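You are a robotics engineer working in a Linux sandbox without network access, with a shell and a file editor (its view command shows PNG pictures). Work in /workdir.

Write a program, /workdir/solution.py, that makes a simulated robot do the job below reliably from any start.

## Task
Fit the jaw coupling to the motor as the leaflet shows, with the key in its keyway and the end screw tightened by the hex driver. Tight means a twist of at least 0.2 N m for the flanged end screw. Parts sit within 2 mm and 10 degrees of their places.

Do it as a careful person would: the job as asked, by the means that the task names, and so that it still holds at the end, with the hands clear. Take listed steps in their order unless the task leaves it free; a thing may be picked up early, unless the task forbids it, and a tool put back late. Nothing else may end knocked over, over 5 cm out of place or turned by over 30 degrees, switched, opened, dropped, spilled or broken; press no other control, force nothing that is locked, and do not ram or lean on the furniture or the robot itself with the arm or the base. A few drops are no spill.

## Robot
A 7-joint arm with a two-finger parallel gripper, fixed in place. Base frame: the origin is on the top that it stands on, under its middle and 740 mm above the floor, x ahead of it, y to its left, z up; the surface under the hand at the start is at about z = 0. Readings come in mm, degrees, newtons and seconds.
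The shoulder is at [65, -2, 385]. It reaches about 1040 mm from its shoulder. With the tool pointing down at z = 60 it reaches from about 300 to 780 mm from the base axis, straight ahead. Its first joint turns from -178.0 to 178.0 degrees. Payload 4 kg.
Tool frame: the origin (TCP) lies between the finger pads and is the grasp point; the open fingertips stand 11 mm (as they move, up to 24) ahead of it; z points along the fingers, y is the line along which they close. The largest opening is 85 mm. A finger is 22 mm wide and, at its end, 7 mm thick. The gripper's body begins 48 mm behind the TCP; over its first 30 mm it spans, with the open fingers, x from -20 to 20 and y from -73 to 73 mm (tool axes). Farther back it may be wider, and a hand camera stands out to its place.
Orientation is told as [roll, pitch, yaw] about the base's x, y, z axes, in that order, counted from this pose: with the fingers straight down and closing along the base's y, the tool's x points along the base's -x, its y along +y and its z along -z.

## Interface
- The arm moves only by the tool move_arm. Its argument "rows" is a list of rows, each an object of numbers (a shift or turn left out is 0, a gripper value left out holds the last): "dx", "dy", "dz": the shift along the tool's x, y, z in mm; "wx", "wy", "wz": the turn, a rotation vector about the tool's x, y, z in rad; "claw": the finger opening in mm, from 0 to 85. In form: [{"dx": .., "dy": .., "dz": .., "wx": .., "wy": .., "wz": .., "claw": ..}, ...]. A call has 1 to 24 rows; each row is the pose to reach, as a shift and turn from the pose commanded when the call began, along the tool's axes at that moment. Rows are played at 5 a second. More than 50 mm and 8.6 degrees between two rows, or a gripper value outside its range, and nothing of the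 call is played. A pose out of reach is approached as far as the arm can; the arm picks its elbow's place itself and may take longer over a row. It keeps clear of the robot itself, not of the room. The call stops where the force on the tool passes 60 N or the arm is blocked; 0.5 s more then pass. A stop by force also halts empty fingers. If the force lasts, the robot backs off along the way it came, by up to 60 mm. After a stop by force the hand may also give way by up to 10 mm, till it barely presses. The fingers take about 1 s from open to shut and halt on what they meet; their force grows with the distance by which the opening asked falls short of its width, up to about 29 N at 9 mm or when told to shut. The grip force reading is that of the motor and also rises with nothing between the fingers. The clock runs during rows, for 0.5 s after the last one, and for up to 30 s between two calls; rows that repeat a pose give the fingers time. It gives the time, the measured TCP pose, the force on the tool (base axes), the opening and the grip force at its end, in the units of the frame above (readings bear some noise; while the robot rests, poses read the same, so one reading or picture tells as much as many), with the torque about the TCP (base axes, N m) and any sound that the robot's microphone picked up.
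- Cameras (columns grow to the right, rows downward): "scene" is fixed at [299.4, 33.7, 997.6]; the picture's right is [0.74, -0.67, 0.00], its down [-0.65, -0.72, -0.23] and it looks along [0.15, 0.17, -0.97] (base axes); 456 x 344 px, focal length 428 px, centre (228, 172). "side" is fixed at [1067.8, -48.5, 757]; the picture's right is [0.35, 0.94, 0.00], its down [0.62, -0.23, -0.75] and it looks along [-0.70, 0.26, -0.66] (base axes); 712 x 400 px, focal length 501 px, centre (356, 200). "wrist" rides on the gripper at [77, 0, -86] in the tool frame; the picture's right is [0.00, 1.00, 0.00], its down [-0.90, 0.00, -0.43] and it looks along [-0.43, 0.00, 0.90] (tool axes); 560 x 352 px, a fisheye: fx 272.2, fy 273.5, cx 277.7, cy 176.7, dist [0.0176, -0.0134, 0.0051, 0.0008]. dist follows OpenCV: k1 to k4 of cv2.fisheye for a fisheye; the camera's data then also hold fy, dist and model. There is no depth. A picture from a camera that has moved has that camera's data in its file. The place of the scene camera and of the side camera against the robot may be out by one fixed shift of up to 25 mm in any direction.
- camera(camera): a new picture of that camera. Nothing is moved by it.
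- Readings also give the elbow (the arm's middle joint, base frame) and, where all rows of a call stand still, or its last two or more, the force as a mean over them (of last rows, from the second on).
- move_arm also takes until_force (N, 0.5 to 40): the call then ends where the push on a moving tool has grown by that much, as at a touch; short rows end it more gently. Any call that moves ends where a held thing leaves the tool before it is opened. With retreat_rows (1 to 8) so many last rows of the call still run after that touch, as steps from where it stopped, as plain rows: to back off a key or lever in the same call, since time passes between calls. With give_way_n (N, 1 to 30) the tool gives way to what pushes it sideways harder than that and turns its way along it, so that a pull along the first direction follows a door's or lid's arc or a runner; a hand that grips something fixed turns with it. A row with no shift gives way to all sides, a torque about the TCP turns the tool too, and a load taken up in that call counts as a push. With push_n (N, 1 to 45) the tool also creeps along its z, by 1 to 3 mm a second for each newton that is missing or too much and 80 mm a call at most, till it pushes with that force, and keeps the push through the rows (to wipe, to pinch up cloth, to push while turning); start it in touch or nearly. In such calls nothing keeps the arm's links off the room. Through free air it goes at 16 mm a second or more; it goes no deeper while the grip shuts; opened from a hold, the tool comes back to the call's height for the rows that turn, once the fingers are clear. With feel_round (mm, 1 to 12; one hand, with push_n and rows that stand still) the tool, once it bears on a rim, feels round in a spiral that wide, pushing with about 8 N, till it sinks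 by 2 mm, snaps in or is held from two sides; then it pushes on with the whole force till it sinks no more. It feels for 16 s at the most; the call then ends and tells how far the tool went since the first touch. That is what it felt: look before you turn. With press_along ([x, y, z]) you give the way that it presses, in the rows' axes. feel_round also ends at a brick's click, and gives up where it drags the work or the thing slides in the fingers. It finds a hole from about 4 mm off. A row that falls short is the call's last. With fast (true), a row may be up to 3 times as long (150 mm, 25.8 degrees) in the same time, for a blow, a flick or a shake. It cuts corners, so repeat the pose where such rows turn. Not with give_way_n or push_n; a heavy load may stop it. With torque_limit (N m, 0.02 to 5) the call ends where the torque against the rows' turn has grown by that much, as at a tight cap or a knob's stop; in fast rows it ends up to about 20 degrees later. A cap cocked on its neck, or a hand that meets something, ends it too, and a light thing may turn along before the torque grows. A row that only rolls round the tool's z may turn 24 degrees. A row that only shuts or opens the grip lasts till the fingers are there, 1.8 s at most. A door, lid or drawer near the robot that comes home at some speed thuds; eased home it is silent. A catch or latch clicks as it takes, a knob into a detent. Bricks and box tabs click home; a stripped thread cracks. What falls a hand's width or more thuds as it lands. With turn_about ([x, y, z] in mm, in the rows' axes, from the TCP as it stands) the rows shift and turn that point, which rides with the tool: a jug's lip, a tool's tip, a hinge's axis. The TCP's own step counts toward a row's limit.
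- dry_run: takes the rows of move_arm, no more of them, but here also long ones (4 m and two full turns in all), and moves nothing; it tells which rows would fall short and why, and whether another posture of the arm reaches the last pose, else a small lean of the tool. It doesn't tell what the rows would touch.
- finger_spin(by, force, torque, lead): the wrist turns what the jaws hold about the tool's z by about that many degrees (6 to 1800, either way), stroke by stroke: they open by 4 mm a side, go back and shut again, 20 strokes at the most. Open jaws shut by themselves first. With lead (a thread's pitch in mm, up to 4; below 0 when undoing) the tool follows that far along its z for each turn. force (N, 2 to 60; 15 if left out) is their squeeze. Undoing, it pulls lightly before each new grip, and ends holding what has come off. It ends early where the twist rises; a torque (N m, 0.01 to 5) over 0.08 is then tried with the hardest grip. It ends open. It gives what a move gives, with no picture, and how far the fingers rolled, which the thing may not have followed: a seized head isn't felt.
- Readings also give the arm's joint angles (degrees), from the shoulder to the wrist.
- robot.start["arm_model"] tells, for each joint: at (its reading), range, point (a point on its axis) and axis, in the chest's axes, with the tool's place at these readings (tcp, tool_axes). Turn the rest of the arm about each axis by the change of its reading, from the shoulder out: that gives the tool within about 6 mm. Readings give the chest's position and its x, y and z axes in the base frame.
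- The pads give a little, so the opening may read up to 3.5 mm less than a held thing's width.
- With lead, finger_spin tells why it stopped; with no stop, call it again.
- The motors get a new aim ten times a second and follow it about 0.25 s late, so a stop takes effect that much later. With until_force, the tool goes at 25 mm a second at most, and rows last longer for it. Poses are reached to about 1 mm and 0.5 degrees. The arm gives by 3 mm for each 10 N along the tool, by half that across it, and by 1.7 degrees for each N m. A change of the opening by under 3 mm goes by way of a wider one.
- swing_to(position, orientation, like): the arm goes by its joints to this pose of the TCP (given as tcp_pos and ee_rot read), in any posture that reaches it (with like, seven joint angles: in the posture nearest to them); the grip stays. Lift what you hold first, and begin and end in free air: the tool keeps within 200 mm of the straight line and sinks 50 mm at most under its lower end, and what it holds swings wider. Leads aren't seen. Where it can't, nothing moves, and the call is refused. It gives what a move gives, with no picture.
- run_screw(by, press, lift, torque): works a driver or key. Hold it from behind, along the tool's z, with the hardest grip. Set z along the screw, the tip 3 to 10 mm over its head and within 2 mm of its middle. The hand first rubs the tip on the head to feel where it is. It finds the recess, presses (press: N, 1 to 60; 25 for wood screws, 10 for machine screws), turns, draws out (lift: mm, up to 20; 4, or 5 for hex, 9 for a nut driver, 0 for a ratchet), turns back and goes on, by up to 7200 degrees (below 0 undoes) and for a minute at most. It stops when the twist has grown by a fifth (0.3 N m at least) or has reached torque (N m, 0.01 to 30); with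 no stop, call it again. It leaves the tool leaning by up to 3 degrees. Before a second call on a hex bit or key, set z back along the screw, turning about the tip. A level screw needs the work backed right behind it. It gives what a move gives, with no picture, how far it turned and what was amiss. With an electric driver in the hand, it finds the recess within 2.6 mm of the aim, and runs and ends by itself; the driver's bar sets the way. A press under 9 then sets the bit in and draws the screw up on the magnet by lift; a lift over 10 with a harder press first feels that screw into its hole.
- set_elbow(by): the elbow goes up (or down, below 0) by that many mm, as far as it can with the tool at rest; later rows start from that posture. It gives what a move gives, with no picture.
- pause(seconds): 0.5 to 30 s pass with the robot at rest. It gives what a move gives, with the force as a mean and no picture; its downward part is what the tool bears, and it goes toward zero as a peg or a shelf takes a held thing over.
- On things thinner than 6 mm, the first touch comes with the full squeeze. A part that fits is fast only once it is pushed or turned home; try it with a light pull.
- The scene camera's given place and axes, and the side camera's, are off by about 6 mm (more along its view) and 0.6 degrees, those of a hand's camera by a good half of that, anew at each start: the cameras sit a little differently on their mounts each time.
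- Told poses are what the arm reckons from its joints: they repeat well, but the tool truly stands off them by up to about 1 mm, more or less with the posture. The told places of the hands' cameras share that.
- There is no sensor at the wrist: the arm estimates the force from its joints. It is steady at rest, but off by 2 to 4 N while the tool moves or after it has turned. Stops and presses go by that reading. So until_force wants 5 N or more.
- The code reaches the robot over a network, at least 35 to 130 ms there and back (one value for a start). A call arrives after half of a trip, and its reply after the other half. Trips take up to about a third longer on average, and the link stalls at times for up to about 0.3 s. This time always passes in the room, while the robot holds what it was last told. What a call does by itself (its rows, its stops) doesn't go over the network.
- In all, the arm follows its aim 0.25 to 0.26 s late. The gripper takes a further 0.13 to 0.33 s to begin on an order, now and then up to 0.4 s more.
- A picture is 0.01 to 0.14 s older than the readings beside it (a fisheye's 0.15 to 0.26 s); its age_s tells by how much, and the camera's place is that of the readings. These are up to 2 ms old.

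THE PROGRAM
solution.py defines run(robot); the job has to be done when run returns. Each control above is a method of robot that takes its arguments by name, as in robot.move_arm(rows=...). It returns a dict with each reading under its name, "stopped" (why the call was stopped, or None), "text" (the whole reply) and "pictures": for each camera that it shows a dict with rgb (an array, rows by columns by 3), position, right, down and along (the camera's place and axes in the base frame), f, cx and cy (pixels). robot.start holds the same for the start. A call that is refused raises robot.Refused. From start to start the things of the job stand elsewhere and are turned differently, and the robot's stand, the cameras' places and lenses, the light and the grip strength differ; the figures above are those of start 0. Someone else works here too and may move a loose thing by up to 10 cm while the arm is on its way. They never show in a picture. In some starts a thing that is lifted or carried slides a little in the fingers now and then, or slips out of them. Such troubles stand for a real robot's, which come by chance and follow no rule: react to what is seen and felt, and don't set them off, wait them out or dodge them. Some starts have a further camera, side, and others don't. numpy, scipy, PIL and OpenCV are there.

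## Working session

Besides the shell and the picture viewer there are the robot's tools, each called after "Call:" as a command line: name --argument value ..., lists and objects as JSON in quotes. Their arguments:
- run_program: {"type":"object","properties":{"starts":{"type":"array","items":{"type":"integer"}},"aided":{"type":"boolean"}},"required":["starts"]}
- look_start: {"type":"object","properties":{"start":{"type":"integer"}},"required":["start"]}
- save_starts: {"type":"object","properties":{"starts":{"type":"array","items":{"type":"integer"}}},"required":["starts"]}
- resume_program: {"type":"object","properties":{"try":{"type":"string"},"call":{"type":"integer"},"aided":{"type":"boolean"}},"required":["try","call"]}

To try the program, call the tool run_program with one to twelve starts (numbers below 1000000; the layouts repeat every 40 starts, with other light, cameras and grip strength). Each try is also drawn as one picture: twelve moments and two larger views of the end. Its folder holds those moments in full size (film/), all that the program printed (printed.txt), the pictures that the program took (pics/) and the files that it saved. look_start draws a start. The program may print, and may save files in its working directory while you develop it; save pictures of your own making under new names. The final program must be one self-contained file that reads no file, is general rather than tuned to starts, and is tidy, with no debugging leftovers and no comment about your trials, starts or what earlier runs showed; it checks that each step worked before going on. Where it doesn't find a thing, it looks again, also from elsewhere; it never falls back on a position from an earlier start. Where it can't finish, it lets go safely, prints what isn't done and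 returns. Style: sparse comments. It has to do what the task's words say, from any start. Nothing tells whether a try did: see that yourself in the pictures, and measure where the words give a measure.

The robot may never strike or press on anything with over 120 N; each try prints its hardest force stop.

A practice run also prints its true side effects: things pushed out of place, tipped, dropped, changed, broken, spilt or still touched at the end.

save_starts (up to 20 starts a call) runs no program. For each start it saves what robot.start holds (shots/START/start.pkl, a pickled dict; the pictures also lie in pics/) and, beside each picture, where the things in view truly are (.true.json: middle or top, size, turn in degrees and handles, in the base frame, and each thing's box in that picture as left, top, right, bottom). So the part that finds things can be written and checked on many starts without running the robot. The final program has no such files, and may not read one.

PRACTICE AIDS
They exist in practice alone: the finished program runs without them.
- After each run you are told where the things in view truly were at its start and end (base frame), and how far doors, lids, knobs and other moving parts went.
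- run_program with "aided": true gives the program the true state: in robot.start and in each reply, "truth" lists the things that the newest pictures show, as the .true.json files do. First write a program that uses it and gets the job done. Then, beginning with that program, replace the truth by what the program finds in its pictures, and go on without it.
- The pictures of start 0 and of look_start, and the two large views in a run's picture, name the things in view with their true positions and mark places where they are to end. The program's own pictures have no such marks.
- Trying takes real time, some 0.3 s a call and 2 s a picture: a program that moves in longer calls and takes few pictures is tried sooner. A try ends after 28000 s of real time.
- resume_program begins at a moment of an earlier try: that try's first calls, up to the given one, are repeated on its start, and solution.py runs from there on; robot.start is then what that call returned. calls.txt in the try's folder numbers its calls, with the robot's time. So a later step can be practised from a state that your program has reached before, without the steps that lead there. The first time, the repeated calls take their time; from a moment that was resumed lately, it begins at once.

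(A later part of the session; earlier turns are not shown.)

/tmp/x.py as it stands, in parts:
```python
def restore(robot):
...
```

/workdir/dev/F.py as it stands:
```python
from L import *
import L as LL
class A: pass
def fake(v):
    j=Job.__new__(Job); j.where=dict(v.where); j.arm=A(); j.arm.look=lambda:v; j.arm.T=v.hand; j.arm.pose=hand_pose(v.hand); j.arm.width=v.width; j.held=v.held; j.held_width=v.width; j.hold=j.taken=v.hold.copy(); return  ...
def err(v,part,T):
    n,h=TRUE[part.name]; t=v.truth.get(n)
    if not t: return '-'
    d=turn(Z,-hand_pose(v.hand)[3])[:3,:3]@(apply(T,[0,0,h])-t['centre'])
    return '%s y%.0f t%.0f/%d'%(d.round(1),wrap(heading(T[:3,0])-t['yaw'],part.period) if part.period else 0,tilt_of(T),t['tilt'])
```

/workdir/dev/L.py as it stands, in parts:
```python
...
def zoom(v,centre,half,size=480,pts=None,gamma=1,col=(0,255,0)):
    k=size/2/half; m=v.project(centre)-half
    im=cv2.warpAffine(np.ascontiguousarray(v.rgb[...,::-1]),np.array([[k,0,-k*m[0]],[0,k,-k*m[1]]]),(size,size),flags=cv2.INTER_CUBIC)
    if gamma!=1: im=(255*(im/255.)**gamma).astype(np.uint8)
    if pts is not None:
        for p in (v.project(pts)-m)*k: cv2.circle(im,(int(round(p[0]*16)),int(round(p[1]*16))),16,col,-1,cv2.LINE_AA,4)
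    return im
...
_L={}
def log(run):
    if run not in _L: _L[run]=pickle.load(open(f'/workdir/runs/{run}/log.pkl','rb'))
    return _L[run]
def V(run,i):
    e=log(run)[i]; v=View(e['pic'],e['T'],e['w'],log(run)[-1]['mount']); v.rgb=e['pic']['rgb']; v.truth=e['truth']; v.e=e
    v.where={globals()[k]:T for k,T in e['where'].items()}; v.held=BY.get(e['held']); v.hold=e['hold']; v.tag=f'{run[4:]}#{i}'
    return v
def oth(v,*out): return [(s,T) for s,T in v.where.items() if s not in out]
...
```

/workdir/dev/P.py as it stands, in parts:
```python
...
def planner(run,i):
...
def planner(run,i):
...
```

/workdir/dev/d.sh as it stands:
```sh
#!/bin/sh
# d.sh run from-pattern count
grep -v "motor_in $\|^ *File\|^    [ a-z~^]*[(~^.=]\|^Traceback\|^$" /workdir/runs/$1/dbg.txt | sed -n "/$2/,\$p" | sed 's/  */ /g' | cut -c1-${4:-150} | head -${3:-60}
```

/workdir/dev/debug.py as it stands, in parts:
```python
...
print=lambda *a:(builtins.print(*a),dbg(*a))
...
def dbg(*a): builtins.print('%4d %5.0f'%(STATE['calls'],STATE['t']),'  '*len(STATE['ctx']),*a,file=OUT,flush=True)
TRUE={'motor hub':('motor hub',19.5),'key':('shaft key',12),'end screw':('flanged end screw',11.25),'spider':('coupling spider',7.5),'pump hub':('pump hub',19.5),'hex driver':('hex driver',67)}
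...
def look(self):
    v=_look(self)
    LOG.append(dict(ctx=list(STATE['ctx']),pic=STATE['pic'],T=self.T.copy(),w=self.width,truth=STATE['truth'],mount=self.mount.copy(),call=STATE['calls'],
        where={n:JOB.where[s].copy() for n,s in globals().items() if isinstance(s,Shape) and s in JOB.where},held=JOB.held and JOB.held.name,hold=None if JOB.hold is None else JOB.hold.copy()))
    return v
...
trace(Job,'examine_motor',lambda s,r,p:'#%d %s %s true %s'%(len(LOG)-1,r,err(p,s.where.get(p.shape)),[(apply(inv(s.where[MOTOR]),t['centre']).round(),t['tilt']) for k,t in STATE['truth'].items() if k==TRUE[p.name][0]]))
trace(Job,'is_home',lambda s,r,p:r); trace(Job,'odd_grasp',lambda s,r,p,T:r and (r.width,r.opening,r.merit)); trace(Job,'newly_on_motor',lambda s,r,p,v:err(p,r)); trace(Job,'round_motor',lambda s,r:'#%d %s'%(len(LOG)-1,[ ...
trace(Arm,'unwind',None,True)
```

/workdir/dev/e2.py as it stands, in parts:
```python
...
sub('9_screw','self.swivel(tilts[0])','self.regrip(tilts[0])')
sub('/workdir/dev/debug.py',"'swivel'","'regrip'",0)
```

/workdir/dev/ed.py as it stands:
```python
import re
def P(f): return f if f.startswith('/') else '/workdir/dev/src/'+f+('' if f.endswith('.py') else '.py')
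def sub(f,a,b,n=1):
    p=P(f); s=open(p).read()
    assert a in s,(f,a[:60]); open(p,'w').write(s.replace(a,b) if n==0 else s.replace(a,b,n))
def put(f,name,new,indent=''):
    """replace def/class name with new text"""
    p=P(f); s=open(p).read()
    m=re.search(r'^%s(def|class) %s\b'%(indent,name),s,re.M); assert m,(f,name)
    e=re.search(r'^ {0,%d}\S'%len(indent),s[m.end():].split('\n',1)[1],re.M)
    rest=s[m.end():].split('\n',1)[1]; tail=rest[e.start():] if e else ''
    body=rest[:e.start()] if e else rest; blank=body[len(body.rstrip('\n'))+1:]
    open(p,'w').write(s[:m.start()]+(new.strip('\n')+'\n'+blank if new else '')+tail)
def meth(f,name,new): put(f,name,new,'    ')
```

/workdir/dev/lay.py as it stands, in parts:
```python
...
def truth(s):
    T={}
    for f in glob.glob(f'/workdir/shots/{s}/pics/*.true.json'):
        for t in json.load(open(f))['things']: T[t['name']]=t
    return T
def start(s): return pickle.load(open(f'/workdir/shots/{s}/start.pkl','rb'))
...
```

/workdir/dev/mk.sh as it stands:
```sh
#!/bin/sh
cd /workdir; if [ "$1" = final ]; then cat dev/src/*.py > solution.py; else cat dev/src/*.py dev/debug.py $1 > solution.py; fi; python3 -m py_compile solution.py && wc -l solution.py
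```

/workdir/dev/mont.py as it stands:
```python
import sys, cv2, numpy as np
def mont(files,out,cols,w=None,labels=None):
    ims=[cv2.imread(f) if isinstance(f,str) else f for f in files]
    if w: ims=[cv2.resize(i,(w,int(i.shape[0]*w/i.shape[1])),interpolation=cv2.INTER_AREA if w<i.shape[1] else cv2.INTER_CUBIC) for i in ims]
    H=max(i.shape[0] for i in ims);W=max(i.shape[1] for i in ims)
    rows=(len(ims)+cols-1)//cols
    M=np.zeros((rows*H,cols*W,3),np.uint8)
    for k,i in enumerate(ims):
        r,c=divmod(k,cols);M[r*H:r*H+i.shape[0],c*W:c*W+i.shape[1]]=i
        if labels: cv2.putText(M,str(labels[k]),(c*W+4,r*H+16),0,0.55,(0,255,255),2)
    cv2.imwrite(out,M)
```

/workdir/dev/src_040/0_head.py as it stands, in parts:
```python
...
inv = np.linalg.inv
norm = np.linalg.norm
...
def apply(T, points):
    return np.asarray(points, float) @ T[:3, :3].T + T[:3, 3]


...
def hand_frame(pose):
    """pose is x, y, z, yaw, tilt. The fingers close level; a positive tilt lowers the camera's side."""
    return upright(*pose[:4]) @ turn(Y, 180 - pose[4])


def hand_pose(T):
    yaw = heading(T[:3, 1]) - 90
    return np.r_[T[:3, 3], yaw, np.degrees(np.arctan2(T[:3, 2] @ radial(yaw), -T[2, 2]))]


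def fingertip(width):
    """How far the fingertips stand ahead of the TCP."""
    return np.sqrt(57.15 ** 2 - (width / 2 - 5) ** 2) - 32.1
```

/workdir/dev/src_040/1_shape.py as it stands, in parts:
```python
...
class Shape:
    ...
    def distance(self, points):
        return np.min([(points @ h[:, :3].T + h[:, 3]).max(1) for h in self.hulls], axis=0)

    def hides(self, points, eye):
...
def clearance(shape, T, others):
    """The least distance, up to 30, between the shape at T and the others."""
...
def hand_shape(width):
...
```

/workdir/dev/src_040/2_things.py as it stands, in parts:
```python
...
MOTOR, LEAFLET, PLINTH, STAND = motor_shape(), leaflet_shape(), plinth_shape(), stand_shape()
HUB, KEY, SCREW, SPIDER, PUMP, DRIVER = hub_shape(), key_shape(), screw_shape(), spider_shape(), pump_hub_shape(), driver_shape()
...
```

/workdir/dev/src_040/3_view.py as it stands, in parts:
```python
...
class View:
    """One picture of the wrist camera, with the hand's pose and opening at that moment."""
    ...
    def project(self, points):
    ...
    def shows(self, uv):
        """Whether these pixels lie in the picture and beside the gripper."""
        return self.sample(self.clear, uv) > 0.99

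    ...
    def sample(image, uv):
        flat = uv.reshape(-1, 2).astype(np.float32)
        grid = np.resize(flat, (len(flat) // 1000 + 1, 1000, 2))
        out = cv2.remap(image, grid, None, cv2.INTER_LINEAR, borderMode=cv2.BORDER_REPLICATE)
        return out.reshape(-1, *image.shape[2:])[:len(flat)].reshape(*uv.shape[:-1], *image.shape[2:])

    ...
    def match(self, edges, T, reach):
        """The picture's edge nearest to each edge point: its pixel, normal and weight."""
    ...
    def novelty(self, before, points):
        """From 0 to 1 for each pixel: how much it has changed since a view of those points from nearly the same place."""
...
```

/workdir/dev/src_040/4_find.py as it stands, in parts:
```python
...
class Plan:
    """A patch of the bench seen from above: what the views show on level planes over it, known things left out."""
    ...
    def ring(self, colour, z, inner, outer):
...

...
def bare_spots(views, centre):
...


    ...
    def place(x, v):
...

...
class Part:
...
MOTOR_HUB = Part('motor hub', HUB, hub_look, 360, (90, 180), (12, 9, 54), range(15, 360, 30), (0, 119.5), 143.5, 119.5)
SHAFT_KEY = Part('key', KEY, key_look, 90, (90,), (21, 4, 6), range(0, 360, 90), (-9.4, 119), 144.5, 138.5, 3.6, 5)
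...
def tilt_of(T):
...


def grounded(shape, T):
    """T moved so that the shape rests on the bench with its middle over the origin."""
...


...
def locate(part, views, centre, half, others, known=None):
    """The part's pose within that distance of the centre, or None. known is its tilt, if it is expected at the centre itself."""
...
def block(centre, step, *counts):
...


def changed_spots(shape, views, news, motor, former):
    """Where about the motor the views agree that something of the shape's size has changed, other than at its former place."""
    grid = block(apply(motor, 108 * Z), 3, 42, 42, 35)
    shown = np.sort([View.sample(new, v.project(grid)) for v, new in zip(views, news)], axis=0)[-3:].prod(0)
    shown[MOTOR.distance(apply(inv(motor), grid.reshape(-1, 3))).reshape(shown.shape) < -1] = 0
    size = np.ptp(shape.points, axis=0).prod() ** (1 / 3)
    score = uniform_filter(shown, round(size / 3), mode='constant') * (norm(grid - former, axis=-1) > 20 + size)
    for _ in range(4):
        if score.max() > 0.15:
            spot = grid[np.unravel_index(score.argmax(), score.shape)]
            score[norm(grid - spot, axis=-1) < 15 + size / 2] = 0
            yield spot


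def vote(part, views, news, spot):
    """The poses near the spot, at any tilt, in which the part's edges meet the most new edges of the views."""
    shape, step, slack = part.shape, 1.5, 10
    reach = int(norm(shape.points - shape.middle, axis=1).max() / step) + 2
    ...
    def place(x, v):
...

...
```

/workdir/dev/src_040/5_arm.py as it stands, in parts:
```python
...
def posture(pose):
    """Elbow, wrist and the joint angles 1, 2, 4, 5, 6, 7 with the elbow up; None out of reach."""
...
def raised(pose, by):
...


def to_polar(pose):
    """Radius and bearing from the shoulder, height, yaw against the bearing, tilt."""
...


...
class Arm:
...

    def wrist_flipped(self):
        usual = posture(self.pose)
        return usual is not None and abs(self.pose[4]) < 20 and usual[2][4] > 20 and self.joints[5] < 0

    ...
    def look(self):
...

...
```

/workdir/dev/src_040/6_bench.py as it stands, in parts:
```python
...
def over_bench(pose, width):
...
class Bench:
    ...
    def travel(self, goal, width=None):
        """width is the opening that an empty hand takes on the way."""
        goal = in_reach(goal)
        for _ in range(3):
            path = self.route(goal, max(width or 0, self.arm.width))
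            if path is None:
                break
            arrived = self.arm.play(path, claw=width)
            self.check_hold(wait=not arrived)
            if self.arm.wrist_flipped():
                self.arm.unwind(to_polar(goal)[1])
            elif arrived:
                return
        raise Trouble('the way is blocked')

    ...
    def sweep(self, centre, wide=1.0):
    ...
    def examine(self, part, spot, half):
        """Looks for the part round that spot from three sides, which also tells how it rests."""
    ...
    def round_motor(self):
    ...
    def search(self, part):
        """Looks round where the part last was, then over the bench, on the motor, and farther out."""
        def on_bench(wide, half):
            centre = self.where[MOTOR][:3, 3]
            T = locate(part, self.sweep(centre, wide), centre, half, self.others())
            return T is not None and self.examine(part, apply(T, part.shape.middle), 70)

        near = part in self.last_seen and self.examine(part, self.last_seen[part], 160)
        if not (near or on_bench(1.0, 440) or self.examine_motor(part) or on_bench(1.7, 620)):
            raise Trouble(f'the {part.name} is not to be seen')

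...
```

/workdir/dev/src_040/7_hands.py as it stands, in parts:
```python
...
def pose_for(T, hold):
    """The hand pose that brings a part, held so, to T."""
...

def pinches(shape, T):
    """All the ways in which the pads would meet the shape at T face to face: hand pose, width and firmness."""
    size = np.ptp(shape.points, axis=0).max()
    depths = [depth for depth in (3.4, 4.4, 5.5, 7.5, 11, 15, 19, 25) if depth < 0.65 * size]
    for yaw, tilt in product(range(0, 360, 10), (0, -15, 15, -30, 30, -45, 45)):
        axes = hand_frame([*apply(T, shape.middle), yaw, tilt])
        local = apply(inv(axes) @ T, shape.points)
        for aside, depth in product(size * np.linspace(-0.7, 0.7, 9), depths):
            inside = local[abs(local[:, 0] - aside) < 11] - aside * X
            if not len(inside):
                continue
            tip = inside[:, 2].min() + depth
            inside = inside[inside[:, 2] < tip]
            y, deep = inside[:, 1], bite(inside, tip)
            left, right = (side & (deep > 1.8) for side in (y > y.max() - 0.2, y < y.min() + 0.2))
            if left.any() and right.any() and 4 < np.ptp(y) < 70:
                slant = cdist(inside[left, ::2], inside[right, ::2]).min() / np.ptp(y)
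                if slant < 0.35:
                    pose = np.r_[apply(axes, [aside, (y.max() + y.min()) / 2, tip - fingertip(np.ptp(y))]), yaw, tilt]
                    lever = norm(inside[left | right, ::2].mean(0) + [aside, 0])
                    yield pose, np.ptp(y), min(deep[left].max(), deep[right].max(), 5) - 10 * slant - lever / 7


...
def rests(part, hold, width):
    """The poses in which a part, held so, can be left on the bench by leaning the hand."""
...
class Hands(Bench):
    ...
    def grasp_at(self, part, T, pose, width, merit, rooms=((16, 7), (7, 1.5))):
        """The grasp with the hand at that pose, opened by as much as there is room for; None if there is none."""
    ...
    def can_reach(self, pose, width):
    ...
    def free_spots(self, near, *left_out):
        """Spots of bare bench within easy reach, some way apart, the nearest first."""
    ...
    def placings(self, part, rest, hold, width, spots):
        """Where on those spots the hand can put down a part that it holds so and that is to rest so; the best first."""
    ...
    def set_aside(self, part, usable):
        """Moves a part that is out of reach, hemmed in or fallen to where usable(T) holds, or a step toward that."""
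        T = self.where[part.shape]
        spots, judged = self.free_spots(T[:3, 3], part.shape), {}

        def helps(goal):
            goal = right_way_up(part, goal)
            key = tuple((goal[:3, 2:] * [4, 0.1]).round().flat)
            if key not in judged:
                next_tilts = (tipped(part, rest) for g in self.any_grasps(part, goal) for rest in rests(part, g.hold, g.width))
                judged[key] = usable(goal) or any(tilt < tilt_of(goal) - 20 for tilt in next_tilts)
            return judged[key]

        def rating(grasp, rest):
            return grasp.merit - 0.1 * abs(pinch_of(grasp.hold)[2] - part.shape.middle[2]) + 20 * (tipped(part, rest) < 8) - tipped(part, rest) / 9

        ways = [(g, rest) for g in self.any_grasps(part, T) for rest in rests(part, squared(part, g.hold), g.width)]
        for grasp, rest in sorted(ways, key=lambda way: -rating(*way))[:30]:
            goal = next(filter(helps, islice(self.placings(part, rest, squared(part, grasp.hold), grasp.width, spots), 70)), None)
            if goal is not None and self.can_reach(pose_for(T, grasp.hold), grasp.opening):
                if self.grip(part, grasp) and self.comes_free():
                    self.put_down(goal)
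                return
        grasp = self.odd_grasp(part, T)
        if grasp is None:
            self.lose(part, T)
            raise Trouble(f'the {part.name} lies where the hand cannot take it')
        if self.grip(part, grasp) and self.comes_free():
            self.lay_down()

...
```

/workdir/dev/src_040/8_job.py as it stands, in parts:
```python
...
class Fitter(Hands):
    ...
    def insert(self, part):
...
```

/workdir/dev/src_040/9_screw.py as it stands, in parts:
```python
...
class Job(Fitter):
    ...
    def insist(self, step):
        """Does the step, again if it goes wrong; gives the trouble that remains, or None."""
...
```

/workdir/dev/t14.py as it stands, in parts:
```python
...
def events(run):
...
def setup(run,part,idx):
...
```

```bash
cd /workdir/dev; ./d.sh 040_start8 "mount key" 30 200; echo; ./d.sh 040_start27 "mount motor hub" 40 200
```

```text
 129 174 mount key
 129 174 set_aside key 
 130 174 <odd_grasp (np.float64(24.513735427742237), np.float64(31.513735427742237), np.float64(7.192293556278333))
 134 193 <follow #28 True err[-0.3 0.4 0.4] yaw-2 tilt 90/90
 137 196 <follow #29 True err[-0.5 0.6 0.3] yaw-1 tilt 90/90
 139 199 <feel False left [ 0.01 -0.21 -0.09] foot F [1. 1.2 0.5]
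 143 202 <grip True polar [561. -19. 26. -81. 0.] w 23.5/31
 144 204 <feel False left [-0.4 0.9 -0.5] foot 12.9 F [ 0. 0.2 -0.9]
 145 205 lay_down
 147 206 DRY would fall short: row 9, 10, 11, 12, 13 (row 9: joint 1 at its end (1 is at the shoulder); short by 8.0 mm and 5.0 degrees; anothe
 148 206 DRY would fall short: row 6, 7, 8, 9, 10, 11, 12, 13 (row 6: joint 1 at its end (1 is at the shoulder); short by 9.0 mm and 4.0 degree
 149 206 DRY would fall short: row 11, 12, 13, 14, 15, 16 (row 11: joint 1 at its end (1 is at the shoulder); short by 5.0 mm and 4.0 degrees; 
 150 206 DRY would fall short: row 5, 6, 7, 8, 9, 10, 11, 12, 13 (row 5: joint 1 at its end (1 is at the shoulder); short by 3.0 mm and 1.0 deg
 151 206 DRY would fall short: row 6, 7, 8, 9 (row 6: joint 1 at its end (1 is at the shoulder); short by 11.0 mm and 4.0 degrees; another post
 152 206 DRY would fall short: row 4, 5, 6, 7, 8, 9 (row 4: joint 1 at its end (1 is at the shoulder); short by 10.0 mm and 2.0 degrees; anothe
 153 206 DRY would fall short: row 7, 8, 9, 10, 11, 12, 13, 14, 15, 16 (row 7: joint 1 at its end (1 is at the shoulder); short by 3.0 mm and 2
 154 206 DRY would fall short: row 9, 10, 11, 12, 13 (row 9: joint 1 at its end (1 is at the shoulder); short by 11.0 mm and 3.0 degrees; anoth
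 155 206 DRY would fall short: row 9, 10, 11, 12, 13 (row 9: joint 1 at its end (1 is at the shoulder); short by 8.0 mm and 5.0 degrees; anothe
 156 206 DRY would fall short: row 6, 7, 8, 9, 10, 11, 12, 13 (row 6: joint 1 at its end (1 is at the shoulder); short by 9.0 mm and 4.0 degree
 157 206 DRY would fall short: row 11, 12, 13, 14, 15, 16 (row 11: joint 1 at its end (1 is at the shoulder); short by 5.0 mm and 4.0 degrees; 
 158 206 DRY would fall short: row 5, 6, 7, 8, 9, 10, 11, 12, 13 (row 5: joint 1 at its end (1 is at the shoulder); short by 3.0 mm and 1.0 deg
 159 206 DRY would fall short: row 6, 7, 8, 9 (row 6: joint 1 at its end (1 is at the shoulder); short by 11.0 mm and 4.0 degrees; another post
 160 206 DRY would fall short: row 4, 5, 6, 7, 8, 9 (row 4: joint 1 at its end (1 is at the shoulder); short by 10.0 mm and 2.0 degrees; anothe
 161 206 DRY would fall short: row 7, 8, 9, 10, 11, 12, 13, 14, 15, 16 (row 7: joint 1 at its end (1 is at the shoulder); short by 3.0 mm and 2
 162 206 DRY would fall short: row 9, 10, 11, 12, 13 (row 9: joint 1 at its end (1 is at the shoulder); short by 11.0 mm and 3.0 degrees; anoth
 163 206 DRY would fall short: row 9, 10, 11, 12, 13 (row 9: joint 1 at its end (1 is at the shoulder); short by 8.0 mm and 5.0 degrees; anothe
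 164 206 DRY would fall short: row 6, 7, 8, 9, 10, 11, 12, 13 (row 6: joint 1 at its end (1 is at the shoulder); short by 9.0 mm and 4.0 degree
 165 206 DRY would fall short: row 11, 12, 13, 14, 15, 16 (row 11: joint 1 at its end (1 is at the shoulder); short by 5.0 mm and 4.0 degrees; 
 166 206 DRY would fall short: row 5, 6, 7, 8, 9, 10, 11, 12, 13 (row 5: joint 1 at its end (1 is at the shoulder); short by 3.0 mm and 1.0 deg
 167 206 DRY would fall short: row 6, 7, 8, 9 (row 6: joint 1 at its end (1 is at the shoulder); short by 11.0 mm and 4.0 degrees; another post

 75 110 mount motor hub
 80 121 <follow #18 True err[-0. -0.7 -0.5] yaw-0 tilt 0/0
 83 125 <follow #19 False err[64. 60.1 -0.5] yaw2 tilt 0/0
 83 125 <grip False polar [ 448. 3. 84. -147. -0.] w 70.5/70
 83 125 search motor hub
 95 140 <examine #22 True err[ 0.9 0.7 -0.6] yaw1 tilt 0/0
 99 149 <follow #23 True err[-0.4 -0.8 -0.5] yaw1 tilt 0/0
 102 152 <follow #24 True err[-0.3 -0.7 -0.5] yaw1 tilt 0/0
 104 158 <feel False left [ 0.09 -0.01 0.15] foot F [ 0.9 -0.2 0. ]
 111 165 <grip True polar [437. -8. 24. -76. -0.] w 53.6/70
 114 167 <inspect_hold #26 hold [ 0.29 0.17 24.39] pitch 0.3 err[ 1.2 -0.1 -0.3] yaw-0 tilt 0/0 a0.78
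 114 167 insert motor hub
 115 171 STOP move_arm stopped in row 14: the held thing left the tool; the commanded pose is now the measured one [529.5, 21.8, 198.8] [0.3, -0.5, -1.2] 0.0
 115 171 SOUND heard thud
 116 172 TROUBLE in insert the motor hub slipped out of the fingers
 116 172 Trouble: the motor hub slipped out of the fingers.
 117 173 mount motor hub
 117 173 search motor hub
 129 188 <examine #29 False -
 177 250 <round_motor #41 [1, 1, 1, 1]
 177 250 <examine_motor #41 False - true [(array([ 434., -314., 28.]), 90)]
 210 290 TROUBLE in search the motor hub is not to be seen
 210 290 Trouble: the motor hub is not to be seen.
 211 300 mount motor hub
 211 300 search motor hub
 224 318 <examine #52 False -
 272 379 <round_motor #64 [1, 1, 1, 1]
 272 379 <examine_motor #64 False - true [(array([ 434., -314., 28.]), 90)]
 305 416 TROUBLE in search the motor hub is not to be seen
 305 416 Trouble: the motor hub is not to be seen.
 306 425 mount motor hub
 306 425 search motor hub
 319 442 <examine #75 False -
 367 504 <round_motor #87 [1, 1, 1, 1]
 367 504 <examine_motor #87 False - true [(array([ 434., -314., 28.]), 90)]
 400 541 TROUBLE in search the motor hub is not to be seen
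 400 541 Trouble: the motor hub is not to be seen.
 401 552 mount motor hub
 401 552 search motor hub
 414 569 <examine #98 False -
```

```bash
cd /workdir/dev; cat > t29.py <<'EOF'
from P import *
r='040_start8'; k=[k for k,e in enumerate(log(r)) if e['held']=='key'][0]
j,v=planner(r,k); j.held=SHAFT_KEY; j.hold=v.hold; j.held_width=v.width; j.arm.pose=hand_pose(v.hand)
print(v.hold.round(2),j.arm.pose,v.width)
print([ (tilt_of(x).round(),pose_for(x,j.hold).round(1)) for x in rests(SHAFT_KEY,j.hold,j.held_width)])
spots=j.free_spots(j.arm.pose); print(len(spots))
for tilt in (0,):
    rest=grounded(KEY,hand_frame([0,0,0,0,tilt])@j.hold); p=pose_for(rest,j.hold); print(p,over_bench(p,j.held_width+12),over_bench(p,j.held_width+6),fingertip(j.held_width+12),len(list(j.placings(SHAFT_KEY,rest,j.hold,j.held_width,spots))))
EOF
timeout 200 python3 t29.py
```

```text
[[ 0.   -1.   -0.01 -3.76]
 [-0.    0.01 -1.   10.33]
 [ 1.    0.   -0.   22.29]
 [ 0.    0.    0.    1.  ]] [ 588.  -186.2  130.2   79.7    0. ] 23.5
[(np.float64(90.0), array([-3.9,  1.7, 25.3,  0. ,  0. ]))]
16
[-3.87  1.67 25.29  0.    0.  ] True True 23.609604198917083 161
```

```bash
cd /workdir/runs/040_start8; ls; sed -n '1,4p;126,132p' calls.txt | cut -c1-220; grep -c . dbg.txt; head -20 dbg.txt | cut -c1-200; grep -l "joint 1 at its end" ../0[34]*/dbg.txt | tr '\n' ' '; grep -ho "row [0-9]*: [a-z 0-9]*" ../0[34]*/dbg.txt | sed 's/row [0-9]*: //' | sort | uniq -c | sort -rn
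```

```text
calls.txt
dbg.txt
film
film.png
log.pkl
pics
printed.txt
solution.py
1 1.7 s move_arm
2 9.6 s swing_to
3 11.5 s move_arm
4 12.6 s pause
126 169.6 s dry_run
127 172.8 s move_arm
128 173.9 s pause
129 174.0 s camera
130 184.0 s dry_run
131 189.4 s move_arm
132 191.6 s move_arm
370
   0     0    unwind -5.19
  76   109    <round_motor #17 [1, 1, 1, 1]
  76   109  <survey mount [ 2.06  2.88 -2.09 -0.02  0.19 -0.09] motor [466.7 -99.1   0. ] y-45 motor hub [337.1 281.6   0.2] y106; pump hub [546.6  27.7   0. ] y-0; spider [378.3  54.4   0.2] y46; end
  76   109  mount motor hub
  80   114      <follow #18 True err[ 0.4 -0.7 -0.6] yaw0 tilt 0/0
  83   117      <follow #19 True err[ 0.3 -0.6 -0.6] yaw-0 tilt 0/0
  85   123      <feel False left [ 0.03  0.19 -0.22] foot  F [ 0.4  0.5 -1.5]
  92   129    <grip True polar [395.  45.  23.  15.   0.] w 53.5/70
  95   131    <inspect_hold #21 hold [ 0.18  0.23 23.24] pitch -0.0 err[ 0.6 -0.5  0.5] yaw-0 tilt 0/0 a0.78
  95   131    insert motor hub
  99   139      <inspect_hold #22 hold [ 0.45  0.06 23.27] pitch -0.3 err[ 1.2 -0.3 -0.4] yaw0 tilt 0/0 a0.78
  99   139      <motor_in [ 0.02 -0.09 -0.1 ]
 105   144      <inspect_hold #23 hold [ 0.38  0.28 23.42] pitch 0.1 err[ 0.9  0.5 -0.2] yaw0 tilt 0/0 a0.77
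 105   144      <motor_in [ 0.05  0.14 -0.21]
 110   153      <feel True left [0.12 0.53 2.79] foot 119.1 F [-0.9  0.6  2.1]
 129   174      <round_motor #27 [1, 1, 1, 1]
 129   174        <motor_in 
 129   174        <motor_in 
 129   174        <motor_in 
 129   174        <motor_in 
../040_start8/dbg.txt     288 joint 1 at its end 
     78 the held thing left the tool
     21 joint 6
      8 the arm would meet the robot
      5 joint 6 at its end 
      3 joint 7 at its end 
      1 the force on the tool passed its limit at 74 
      1 the force on the tool passed its limit at 70 
      1 the force on the tool passed its limit at 66 
      1 the arm was blocked 
```

```bash
cd /workdir/dev; sed -i "s/LOG.append(dict(ctx=list(STATE\['ctx'\]),/LOG.append(dict(joints=self.joints.copy(),ctx=list(STATE['ctx']),/" debug.py; cat > x_j.py <<'EOF'

def _run(robot):
    job=Job(robot); print('joints',job.arm.joints,'usual',posture(job.arm.pose)[2].round(), 'elbow',robot.start['elbow'],to_polar(job.arm.pose).round())
EOF
./mk.sh /workdir/dev/x_j.py
```

```text
2007 solution.py
```

Call:
resume_program --try "040_start8" --call 76

```text
start 8: the program ran to its end; ended at 109 s after 0 calls; force stops 0; side effects: none; picture: runs/041_start8/film.png
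truly, at the start (base frame, mm): motor hub middle [338.0, 281.0, 20.0], turned 106.0 degrees; shaft key middle [590.0, -182.0, 3.0], turned 12.0 degrees; coupling spider middle [378.0, 54.0, 8.0], turned 167.0 degrees; pump hub middle [547.0, 28.0, 20.0], turned 0.0 degrees; flanged end screw middle [513.0, -275.0, 11.0], turned 167.0 degrees; hex driver middle [696.0, -173.0, 71.0], turned -15.0 degrees; parts block middle [643.0, -158.0, 17.0], turned -15.0 degrees
truly, at the end (base frame, mm): motor hub middle [338.0, 281.0, 20.0], turned 106.0 degrees; shaft key middle [590.0, -182.0, 3.0], turned 12.0 degrees; coupling spider middle [378.0, 54.0, 8.0], turned 167.0 degrees; pump hub middle [547.0, 28.0, 20.0], turned 0.0 degrees; flanged end screw middle [513.0, -275.0, 11.0], turned 167.0 degrees; hex driver middle [696.0, -173.0, 71.0], turned -15.0 degrees; parts block middle [643.0, -158.0, 17.0], turned -15.0 degrees; leaflet middle [628.0, 181.0, 133.0], turned -45.0 degrees
joints [-161.9  -28.9 -139.5  111.3  -15.1   38.5  144.8] usual [ -8.  24. 113. -16.  38. 111.] elbow [251.0, 80.0, 750.9] [427. -15. 239. 131.  12.]
```

Call:
resume_program --try "040_start8" --call 129

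```text
start 8: the program ran to its end; ended at 174 s after 0 calls; force stops 0; side effects: none; picture: runs/042_start8/film.png
truly, at the start (base frame, mm): motor hub middle [338.0, 281.0, 20.0], turned 106.0 degrees; shaft key middle [590.0, -182.0, 3.0], turned 12.0 degrees; coupling spider middle [378.0, 54.0, 8.0], turned 167.0 degrees; pump hub middle [547.0, 28.0, 20.0], turned 0.0 degrees; flanged end screw middle [513.0, -275.0, 11.0], turned 167.0 degrees; hex driver middle [696.0, -173.0, 71.0], turned -15.0 degrees; parts block middle [643.0, -158.0, 17.0], turned -15.0 degrees
truly, at the end (base frame, mm): motor hub middle [467.0, -99.0, 139.0], turned -45.0 degrees; shaft key middle [590.0, -182.0, 3.0], turned 12.0 degrees; coupling spider middle [378.0, 54.0, 8.0], turned 167.0 degrees; pump hub middle [547.0, 28.0, 20.0], turned 0.0 degrees; flanged end screw middle [513.0, -275.0, 11.0], turned 167.0 degrees; hex driver middle [696.0, -173.0, 71.0], turned -15.0 degrees; parts block middle [643.0, -158.0, 17.0], turned -15.0 degrees; leaflet middle [628.0, 181.0, 133.0], turned -45.0 degrees
joints [-162.7  -28.2 -140.8  112.   -14.2   37.4  144.2] usual [ -8.  24. 113. -17.  37. 111.] elbow [248.0, 76.0, 753.9] [427. -15. 239. 131.  12.]
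```

Call:
resume_program --try "040_start8" --call 146

```text
start 8: the program ran to its end; ended at 206 s after 0 calls; force stops 0; side effects: wc key is still touched; picture: runs/043_start8/film.png
truly, at the start (base frame, mm): motor hub middle [338.0, 281.0, 20.0], turned 106.0 degrees; shaft key middle [590.0, -182.0, 3.0], turned 12.0 degrees; coupling spider middle [378.0, 54.0, 8.0], turned 167.0 degrees; pump hub middle [547.0, 28.0, 20.0], turned 0.0 degrees; flanged end screw middle [513.0, -275.0, 11.0], turned 167.0 degrees; hex driver middle [696.0, -173.0, 71.0], turned -15.0 degrees; parts block middle [643.0, -158.0, 17.0], turned -15.0 degrees
truly, at the end (base frame, mm): motor hub middle [467.0, -99.0, 139.0], turned -45.0 degrees; shaft key middle [589.0, -181.0, 68.0], turned 56.0 degrees; coupling spider middle [378.0, 54.0, 8.0], turned 167.0 degrees; pump hub middle [547.0, 28.0, 20.0], turned 0.0 degrees; flanged end screw middle [513.0, -275.0, 11.0], turned 167.0 degrees; parts block middle [643.0, -158.0, 17.0], turned -15.0 degrees; hex driver middle [696.0, -173.0, 71.0], turned -15.0 degrees; leaflet middle [628.0, 181.0, 133.0], turned -45.0 degrees
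joints [-170.   -74.4 -109.8   80.2  -70.4   74.1  -35.6] usual [-19.  55.  82.   0.  44. -81.] elbow [458.0, 84.1, 491.8] [560. -19.  90. -81.   0.]
```

```bash
cd /workdir/dev; cat > t30.py <<'EOF'
from L import *
import re,L as LL
for f in sorted(glob.glob('/workdir/runs/0[234][0-9]_*/dbg.txt')):
    r=f.split('/')[3]; ls=open(f).read().split('\n'); ev=[]
    for i,l in enumerate(ls):
        m=re.match(r'\s*(\d+).*left the tool.*?\[([^\]]*)\]',l)
        if m:
            n=next((re.search(r'TROUBLE in (\w+) the (.*) slipped',x) for x in ls[i:i+4] if 'slipped' in x and 'TROUBLE' in x),None)
            if n and 'hub' in n.group(2): ev.append((int(m.group(1)),np.array(eval(m.group(2))),n.group(2),n.group(1)))
    if not ev: continue
    try: Lg=log(r)
    except Exception: continue
    for call,p,name,ctx in ev:
        t=next((e['truth'][name] for e in Lg if e['call']>call and name in e['truth']),None)
        M=Lg[-1]['where'].get('MOTOR')
        g=[e for e in Lg if e['call']<call and e['ctx'][-1:]==['grip:'+name]]
        if t and M is not None: print(r[1:3],r[9:],name[:4],ctx[:6],'z %.0f fromGrip %.0f toMotor %.0f -> moved %.0f z %.0f tilt %.0f r %.0f'%(p[2],norm(g[-1]['T'][:2,3]-p[:2]) if g else -1,norm(p[:2]-M[:2,3]),norm(np.array(t['centre'][:2])-p[:2]),t['centre'][2],t['tilt'],norm(t['centre'][:2])))
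    LL._L.clear()
EOF
timeout 500 python3 t30.py
cat > t31.py <<'EOF'
from L import *
r='040_start27'; ims=[]
for k,e in enumerate(log(r)[:50]):
    if k<27 or 'motor hub' not in e['truth']: continue
    v=V(r,k); c=np.array(e['truth']['motor hub']['centre'],float); uv=v.project([c])
    if v.shows(uv)[0]: print(k,e['ctx'][-1],uv.round(),norm(v.eye-c).round()); ims.append(zoom(v,c,50,240))
while len(ims)%5: ims.append(ims[0]*0)
cv2.imwrite('/tmp/a.png',np.vstack([np.hstack(ims[i:i+5]) for i in range(0,len(ims),5)]))
EOF
python3 t31.py
```

```text
26 23 moto insert z 197 fromGrip 29 toMotor 154 -> moved 61 z 20 tilt 0 r 710
26 23 pump insert z 226 fromGrip 45 toMotor 109 -> moved 45 z 20 tilt 0 r 475
26 39 moto insert z 198 fromGrip 34 toMotor 105 -> moved 25 z 20 tilt 0 r 593
30 12 pump insert z 228 fromGrip 65 toMotor 182 -> moved 54 z 20 tilt 0 r 735
30 5 moto insert z 198 fromGrip 4 toMotor 124 -> moved 26 z 20 tilt 0 r 386
30 9 moto mount z 62 fromGrip 1 toMotor 131 -> moved 2 z 20 tilt 0 r 507
31 15 moto mount z 220 fromGrip 193 toMotor 17 -> moved 267 z 27 tilt 90 r 712
31 16 moto put_do z 71 fromGrip 25 toMotor 186 -> moved 36 z 28 tilt 90 r 529
32 24 moto insert z 197 fromGrip 145 toMotor 53 -> moved 195 z 27 tilt 112 r 609
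32 24 moto put_do z 69 fromGrip 2 toMotor 218 -> moved 53 z 20 tilt 0 r 564
36 24 pump mount z 75 fromGrip 2 toMotor 159 -> moved 24 z 20 tilt 0 r 636
36 24 pump mount z 76 fromGrip 2 toMotor 159 -> moved 24 z 20 tilt 0 r 636
38 16 pump insert z 225 fromGrip 186 toMotor 2 -> moved 342 z 28 tilt 90 r 919
38 31 pump set_as z 73 fromGrip 1 toMotor 247 -> moved 8 z 20 tilt 0 r 811
38 31 pump mount z 75 fromGrip 1 toMotor 184 -> moved 42 z 20 tilt 0 r 664
39 21 moto insert z 196 fromGrip 195 toMotor 2 -> moved 113 z 20 tilt 0 r 678
39 21 pump insert z 227 fromGrip 41 toMotor 94 -> moved 40 z 20 tilt 0 r 657
39 21 pump insert z 227 fromGrip 89 toMotor 44 -> moved 85 z 20 tilt 0 r 654
39 30 pump insert z 226 fromGrip 146 toMotor 59 -> moved 81 z 20 tilt 0 r 450
39 5 pump insert z 226 fromGrip 134 toMotor 106 -> moved 136 z 20 tilt 0 r 701
40 27 moto insert z 199 fromGrip 91 toMotor 189 -> moved 472 z 28 tilt 90 r 989
40 39 moto insert z 198 fromGrip 36 toMotor 103 -> moved 167 z 20 tilt 180 r 474
33 search:motor hub [[456.  59.]] 488.0
41 round_motor: [[245. 307.]] 673.0
45 search:motor hub [[420.  53.]] 450.0
```

View /tmp/a.png

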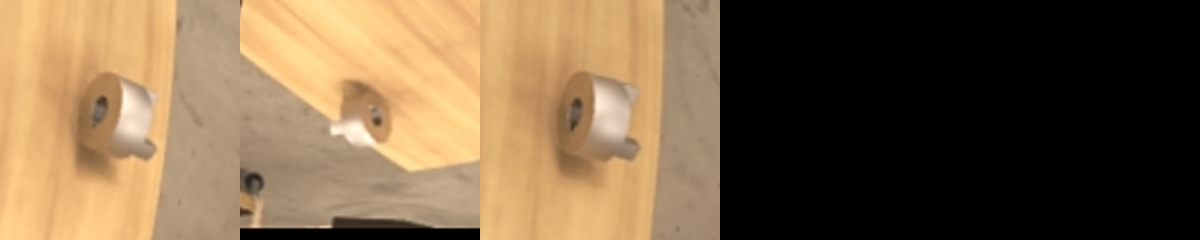

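```bash
cd /workdir/dev; cat > t32.py <<'EOF'
from L import *
import L as LL
def groups(r,name,after):
    Lg=log(r); out=[]; cur=[]
    for k,e in enumerate(Lg):
        if k>after and e['ctx'] and e['ctx'][-1]=='search:'+name: cur.append(k)
        elif cur: out.append(cur); cur=[]
    return out
for r,part,after in (('040_start27',MOTOR_HUB,26),):
    c=np.array([984,-104,28.])
    for g in groups(r,part.name,after)[:2]:
        vs=[V(r,k) for k in g]; p=Plan(vs,c,70,2.5,oth(vs[0],part.shape)); n=28
        one=[v for v in vs if v.shows(v.project([c]))[0]]; q=Plan(one,c,70,2.5)
        print(g,len(one),'look',part.look(p).max().round(2),'single',part.look(q).max().round(2),[ (col,q.ring(col,25,0,25)[n,n].round(2),q.ring(col,20,42,52)[n,n].round(2)) for col in ('grey','wood','dark')])
        print([to_polar(hand_pose(v.hand)).round().tolist() for v in vs])
r='038_start16'; Lg=log(r); print([ (e['call'],e['truth']['pump hub']['centre']) for e in Lg if 'pump hub' in e['truth']][-1], Lg[-1]['where']['MOTOR'][:2,3])
EOF
timeout 300 python3 t32.py; grep -n "pump hub" ../runs/038_start16/dbg.txt | tail -22 | cut -c1-150 | sed 's/  */ /g' | head -12
```

```text
[30, 31, 32, 33, 34, 35, 36, 37] 1 look 0.16 single 0.63 [('grey', np.float32(0.57), np.float32(0.04)), ('wood', np.float32(0.43), np.float32(0.96)), ('dark', np.float32(0.03), np.float32(0.0))]
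[[297.0, -4.0, 308.0, -0.0, -13.0], [433.0, 4.0, 309.0, -0.0, -13.0], [578.0, 9.0, 310.0, -0.0, -13.0], [724.0, 11.0, 308.0, 0.0, -13.0], [725.0, 35.0, 310.0, 0.0, -13.0], [578.0, 38.0, 309.0, -0.0, -13.0], [435.0, 42.0, 308.0, 0.0, -13.0], [296.0, 50.0, 309.0, 0.0, -13.0]]
[42, 43, 44, 45, 46, 47, 48, 49] 1 look 0.19 single 0.64 [('grey', np.float32(0.63), np.float32(0.01)), ('wood', np.float32(0.37), np.float32(0.99)), ('dark', np.float32(0.03), np.float32(0.0))]
[[260.0, -36.0, 309.0, 0.0, -13.0], [440.0, -10.0, 308.0, -0.0, -13.0], [666.0, 1.0, 308.0, 0.0, -13.0], [745.0, 7.0, 309.0, 0.0, -13.0], [745.0, 40.0, 310.0, 0.0, -13.0], [667.0, 45.0, 308.0, -0.0, -13.0], [439.0, 56.0, 310.0, 0.0, -13.0], [259.0, 83.0, 310.0, 0.0, -13.0]]
(1174, [542.0, 26.0, 59.0]) [571.81 205.07]
373: 914 1172 search pump hub
376: 970 1230 set_aside pump hub 
389:1001 1271 mount pump hub
391:1005 1274 insert pump hub
396:1018 1292 TROUBLE in insert the pump hub sits askew in the fingers
397:1018 1292 Trouble: the pump hub sits askew in the fingers.
398:1020 1294 mount pump hub
399:1020 1294 set_aside pump hub 
405:1039 1315 TROUBLE in set_aside the pump hub slipped out of the fingers
406:1039 1315 Trouble: the pump hub slipped out of the fingers.
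408:1041 1317 mount pump hub
409:1041 1317 search pump hub
```

View /workdir/runs/040_start27/film.png

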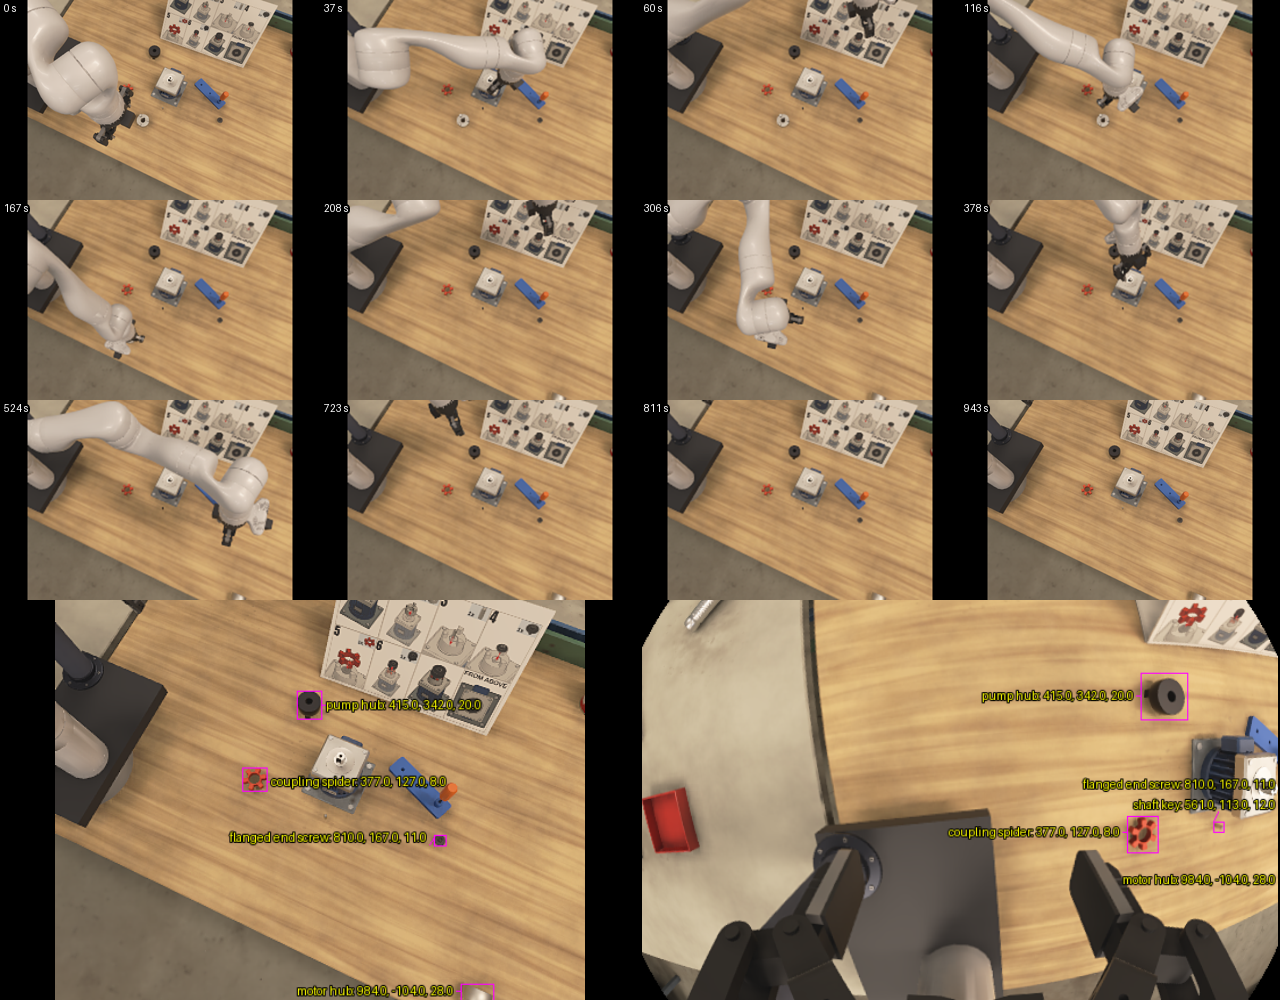

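```bash
cd /workdir/dev; cat > /tmp/e3.py <<'EOF'
import sys; sys.path.insert(0,'/workdir/dev')
from ed import *
meth('5_arm','wrist_flipped','''
    def flipped(self):
        """Whether the shoulder or the wrist has gone over to its other side, from where it soon meets an end stop."""
        usual = posture(self.pose)
        if usual is None:
            return False
        shoulder, wrist = usual[2][[1, 4]]
        return (shoulder > 15 and self.joints[1] < 0) or (wrist > 20 and self.joints[5] < 0 and abs(self.pose[4]) < 20)
''')
sub('6_bench','self.arm.wrist_flipped()','self.arm.flipped()')
sub('6_bench','''            centre = self.where[MOTOR][:3, 3]
            T = locate(part, self.sweep(centre, wide), centre, half, self.others())
            return T is not None and self.examine(part, apply(T, part.shape.middle), 70)
''','''            centre = self.where[MOTOR][:3, 3]
            views = self.sweep(centre, wide)
            guesses = (locate(part, some, centre, half, self.others()) for some in [views] + [[v] for v in views if wide > 1])
            return any(T is not None and self.examine(part, apply(T, part.shape.middle), 70) for T in guesses)
''')
sub('6_bench','on_bench(1.7, 620)','on_bench(1.7, 700)')
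sub('7_hands','''def pinches(shape, T):
    """All the ways in which the pads would meet the shape at T face to face: hand pose, width and firmness."""''',
'''def pinches(shape, T, most_slant):
    """All the ways in which the pads would meet the shape at T about face to face: hand pose, width and firmness."""''')
sub('7_hands','(0, -15, 15, -30, 30, -45, 45)):\n        axes','(0, -15, 15, -30, 30, -45, 45, -60)):\n        axes')
sub('7_hands','if slant < 0.35:','if slant < most_slant:')
meth('7_hands','odd_grasp','''
    def odd_grasp(self, part, T, most_slant):
        """The best grasp of any kind, for a part that offers none of the usual ones; None if there is none."""
        grasps = (self.grasp_at(part, T, *pinch, ((7, 1.5), (4, 0.3))) for pinch in pinches(part.shape, T, most_slant))
        for grasp in sorted(filter(None, grasps), key=lambda grasp: -grasp.merit)[:60]:
            pose, hand = pose_for(T, grasp.hold), hand_shape(round(grasp.opening))
            way_down = (clearance(hand, hand_frame(raised(pose, up)), self.others()) for up in (0, 3, 7, 12, 20))
            if min(way_down) > 0.3 and self.can_reach(pose, grasp.opening):
                return grasp
        return None
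''')
sub('7_hands','grasp = self.odd_grasp(part, T)\n','grasp = self.odd_grasp(part, T, 0.35) or self.odd_grasp(part, T, 1.0)\n')
put('4_find','changed_spots','''
def changed_spots(shape, views, news, motor, former):
    """Where about the motor the views agree that something of the shape's size has changed, other than at its former place."""
    grid = block(apply(motor, 108 * Z), 3, 42, 42, 35)
    local = apply(inv(motor), grid)
    facing = [(local[..., :2] @ apply(inv(motor), v.eye)[:2] > 0) | (local[..., 2] > 60) for v in views]
    shown = np.sort([View.sample(new, v.project(grid)) * ok for v, new, ok in zip(views, news, facing)], axis=0)
    shown = np.where(np.sum(facing, axis=0) > 2, shown[-3:].prod(0), 0.6 * shown[-2:].prod(0))
    shown[MOTOR.distance(local.reshape(-1, 3)).reshape(shown.shape) < -1] = 0
    size = np.ptp(shape.points, axis=0).prod() ** (1 / 3)
    score = uniform_filter(shown, round(size / 3), mode='constant') * (norm(grid - former, axis=-1) > 20 + size)
    for _ in range(5):
        if score.max() > 0.15:
            spot = grid[np.unravel_index(score.argmax(), score.shape)]
            score[norm(grid - spot, axis=-1) < 15 + size / 2] = 0
            yield spot
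''')
sub('/workdir/dev/debug.py',"lambda s,r,p,T:r and (r.width,r.opening,r.merit)","lambda s,r,p,T,m:(m,r and to_polar(pose_for(T,r.hold)).round(),r and round(r.width),r and round(r.merit))")
EOF
python3 /tmp/e3.py
cat > t33.py <<'EOF'
from t14 import *
for r in ('032_start20',):
    for p,idx in events(r)[:2]:
        vs,old,M,former,others=setup(r,p,idx); news=[v.novelty(o,apply(M,MOTOR.edges[:,:3])) for v,o in zip(vs,old)]
        print(p.name,[apply(inv(M),s).round() for s in changed_spots(p.shape,vs,news,M,former)],[apply(inv(M),v.eye).round() for v in vs])
        c=np.array([t for v in vs for n,t in v.truth.items() if n==TRUE[p.name][0]][0]['centre'],float)
        print([ (View.sample(n,v.project([c]))[0].round(2),MOTOR.hides(apply(inv(M),[c]),apply(inv(M),v.eye))[0]) for v,n in zip(vs,news)])
        print(job((r,p.name,idx)))
    cv2.imwrite('/tmp/a.png',np.hstack([zoom(v,c,40,260) for v in vs]))
EOF
timeout 400 python3 -u t33.py | sed 's/array//g; s/np.float32//g; s/np.//g; s/  */ /g'
```

```text
motor hub [([-42., -21., 141.]), ([-60., -24., 105.]), ([-36., -24., 180.]), ([-66., -45., 72.]), ([-45., -57., 123.])] [([ 72., 31., 308.]), ([-24., 75., 308.]), ([-76., -24., 308.]), ([ 17., -77., 308.])]
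[((1.0), False_), ((1.0), False_), ((1.0), False_), ((1.0), False_)]
start20 #27 motor hub n4 d1.9 true (([-45., -24., 142.]), 90) nov [0.09 0.08 0.05 0.04] err 1 mean 0.70 vis 0.63
key [([-42., -45., 9.]), ([-42., -48., 30.]), ([-57., -57., 15.]), ([-42., -51., 51.])] [([ 73., 31., 309.]), ([-25., 76., 308.]), ([-76., -23., 308.]), ([ 16., -77., 308.])]
[((0.01), True_), ((0.0), True_), ((1.0), False_), ((0.54), False_)]
start20 #60 key n4 d1.3 true (([-47., -52., 11.]), 90) nov [0.01 0.01 0.02 0.01] err 5 mean 0.60 vis 0.39
```

View /tmp/a.png

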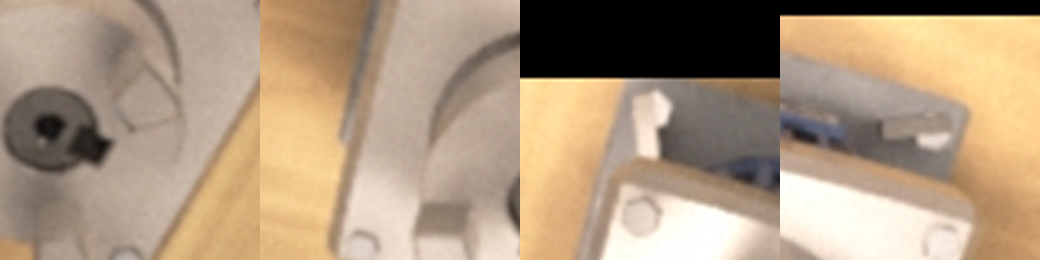

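```bash
cd /workdir/dev; python3 st.py 040_start27 113 > x_r27.py; cat >> x_r27.py <<'EOF'

def _run(robot):
    job=restore(robot); job.held=None; job.where.pop(HUB,None); job.last_seen[MOTOR_HUB]=np.array([530,22,170.])
    views=job.sweep(job.where[MOTOR][:3,3]); job.bare=bare_spots(views,job.where[MOTOR][:3,3]); job.before=job.round_motor(),dict(job.where)
    print(job.insist(partial(job.mount,MOTOR_HUB)))
EOF
./mk.sh /workdir/dev/x_r27.py
```

```text
2030 solution.py
```

Call:
resume_program --try "040_start27" --call 117 --aided true

```text
start 27: the program ran to its end; ended at 621 s after 327 calls; force stops 0; side effects: none; picture: runs/044_start27/film.png
truly, at the start (base frame, mm): motor hub middle [507.0, 26.0, 20.0], turned 172.0 degrees; shaft key middle [561.0, 113.0, 12.0], turned 46.0 degrees; coupling spider middle [377.0, 127.0, 8.0], turned -84.0 degrees; pump hub middle [415.0, 342.0, 20.0], turned -104.0 degrees; flanged end screw middle [810.0, 167.0, 11.0], turned -144.0 degrees
truly, at the end (base frame, mm): motor hub middle [550.0, 210.0, 139.0], turned 0.0 degrees; shaft key middle [561.0, 113.0, 12.0], turned 46.0 degrees; coupling spider middle [377.0, 127.0, 8.0], turned -84.0 degrees; pump hub middle [415.0, 342.0, 20.0], turned -104.0 degrees; flanged end screw middle [810.0, 167.0, 11.0], turned -144.0 degrees; hex driver middle [777.0, 243.0, 71.0], turned -24.0 degrees; parts block middle [727.0, 265.0, 17.0], turned -24.0 degrees; leaflet middle [609.0, 535.0, 133.0], turned 3.0 degrees
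None
```

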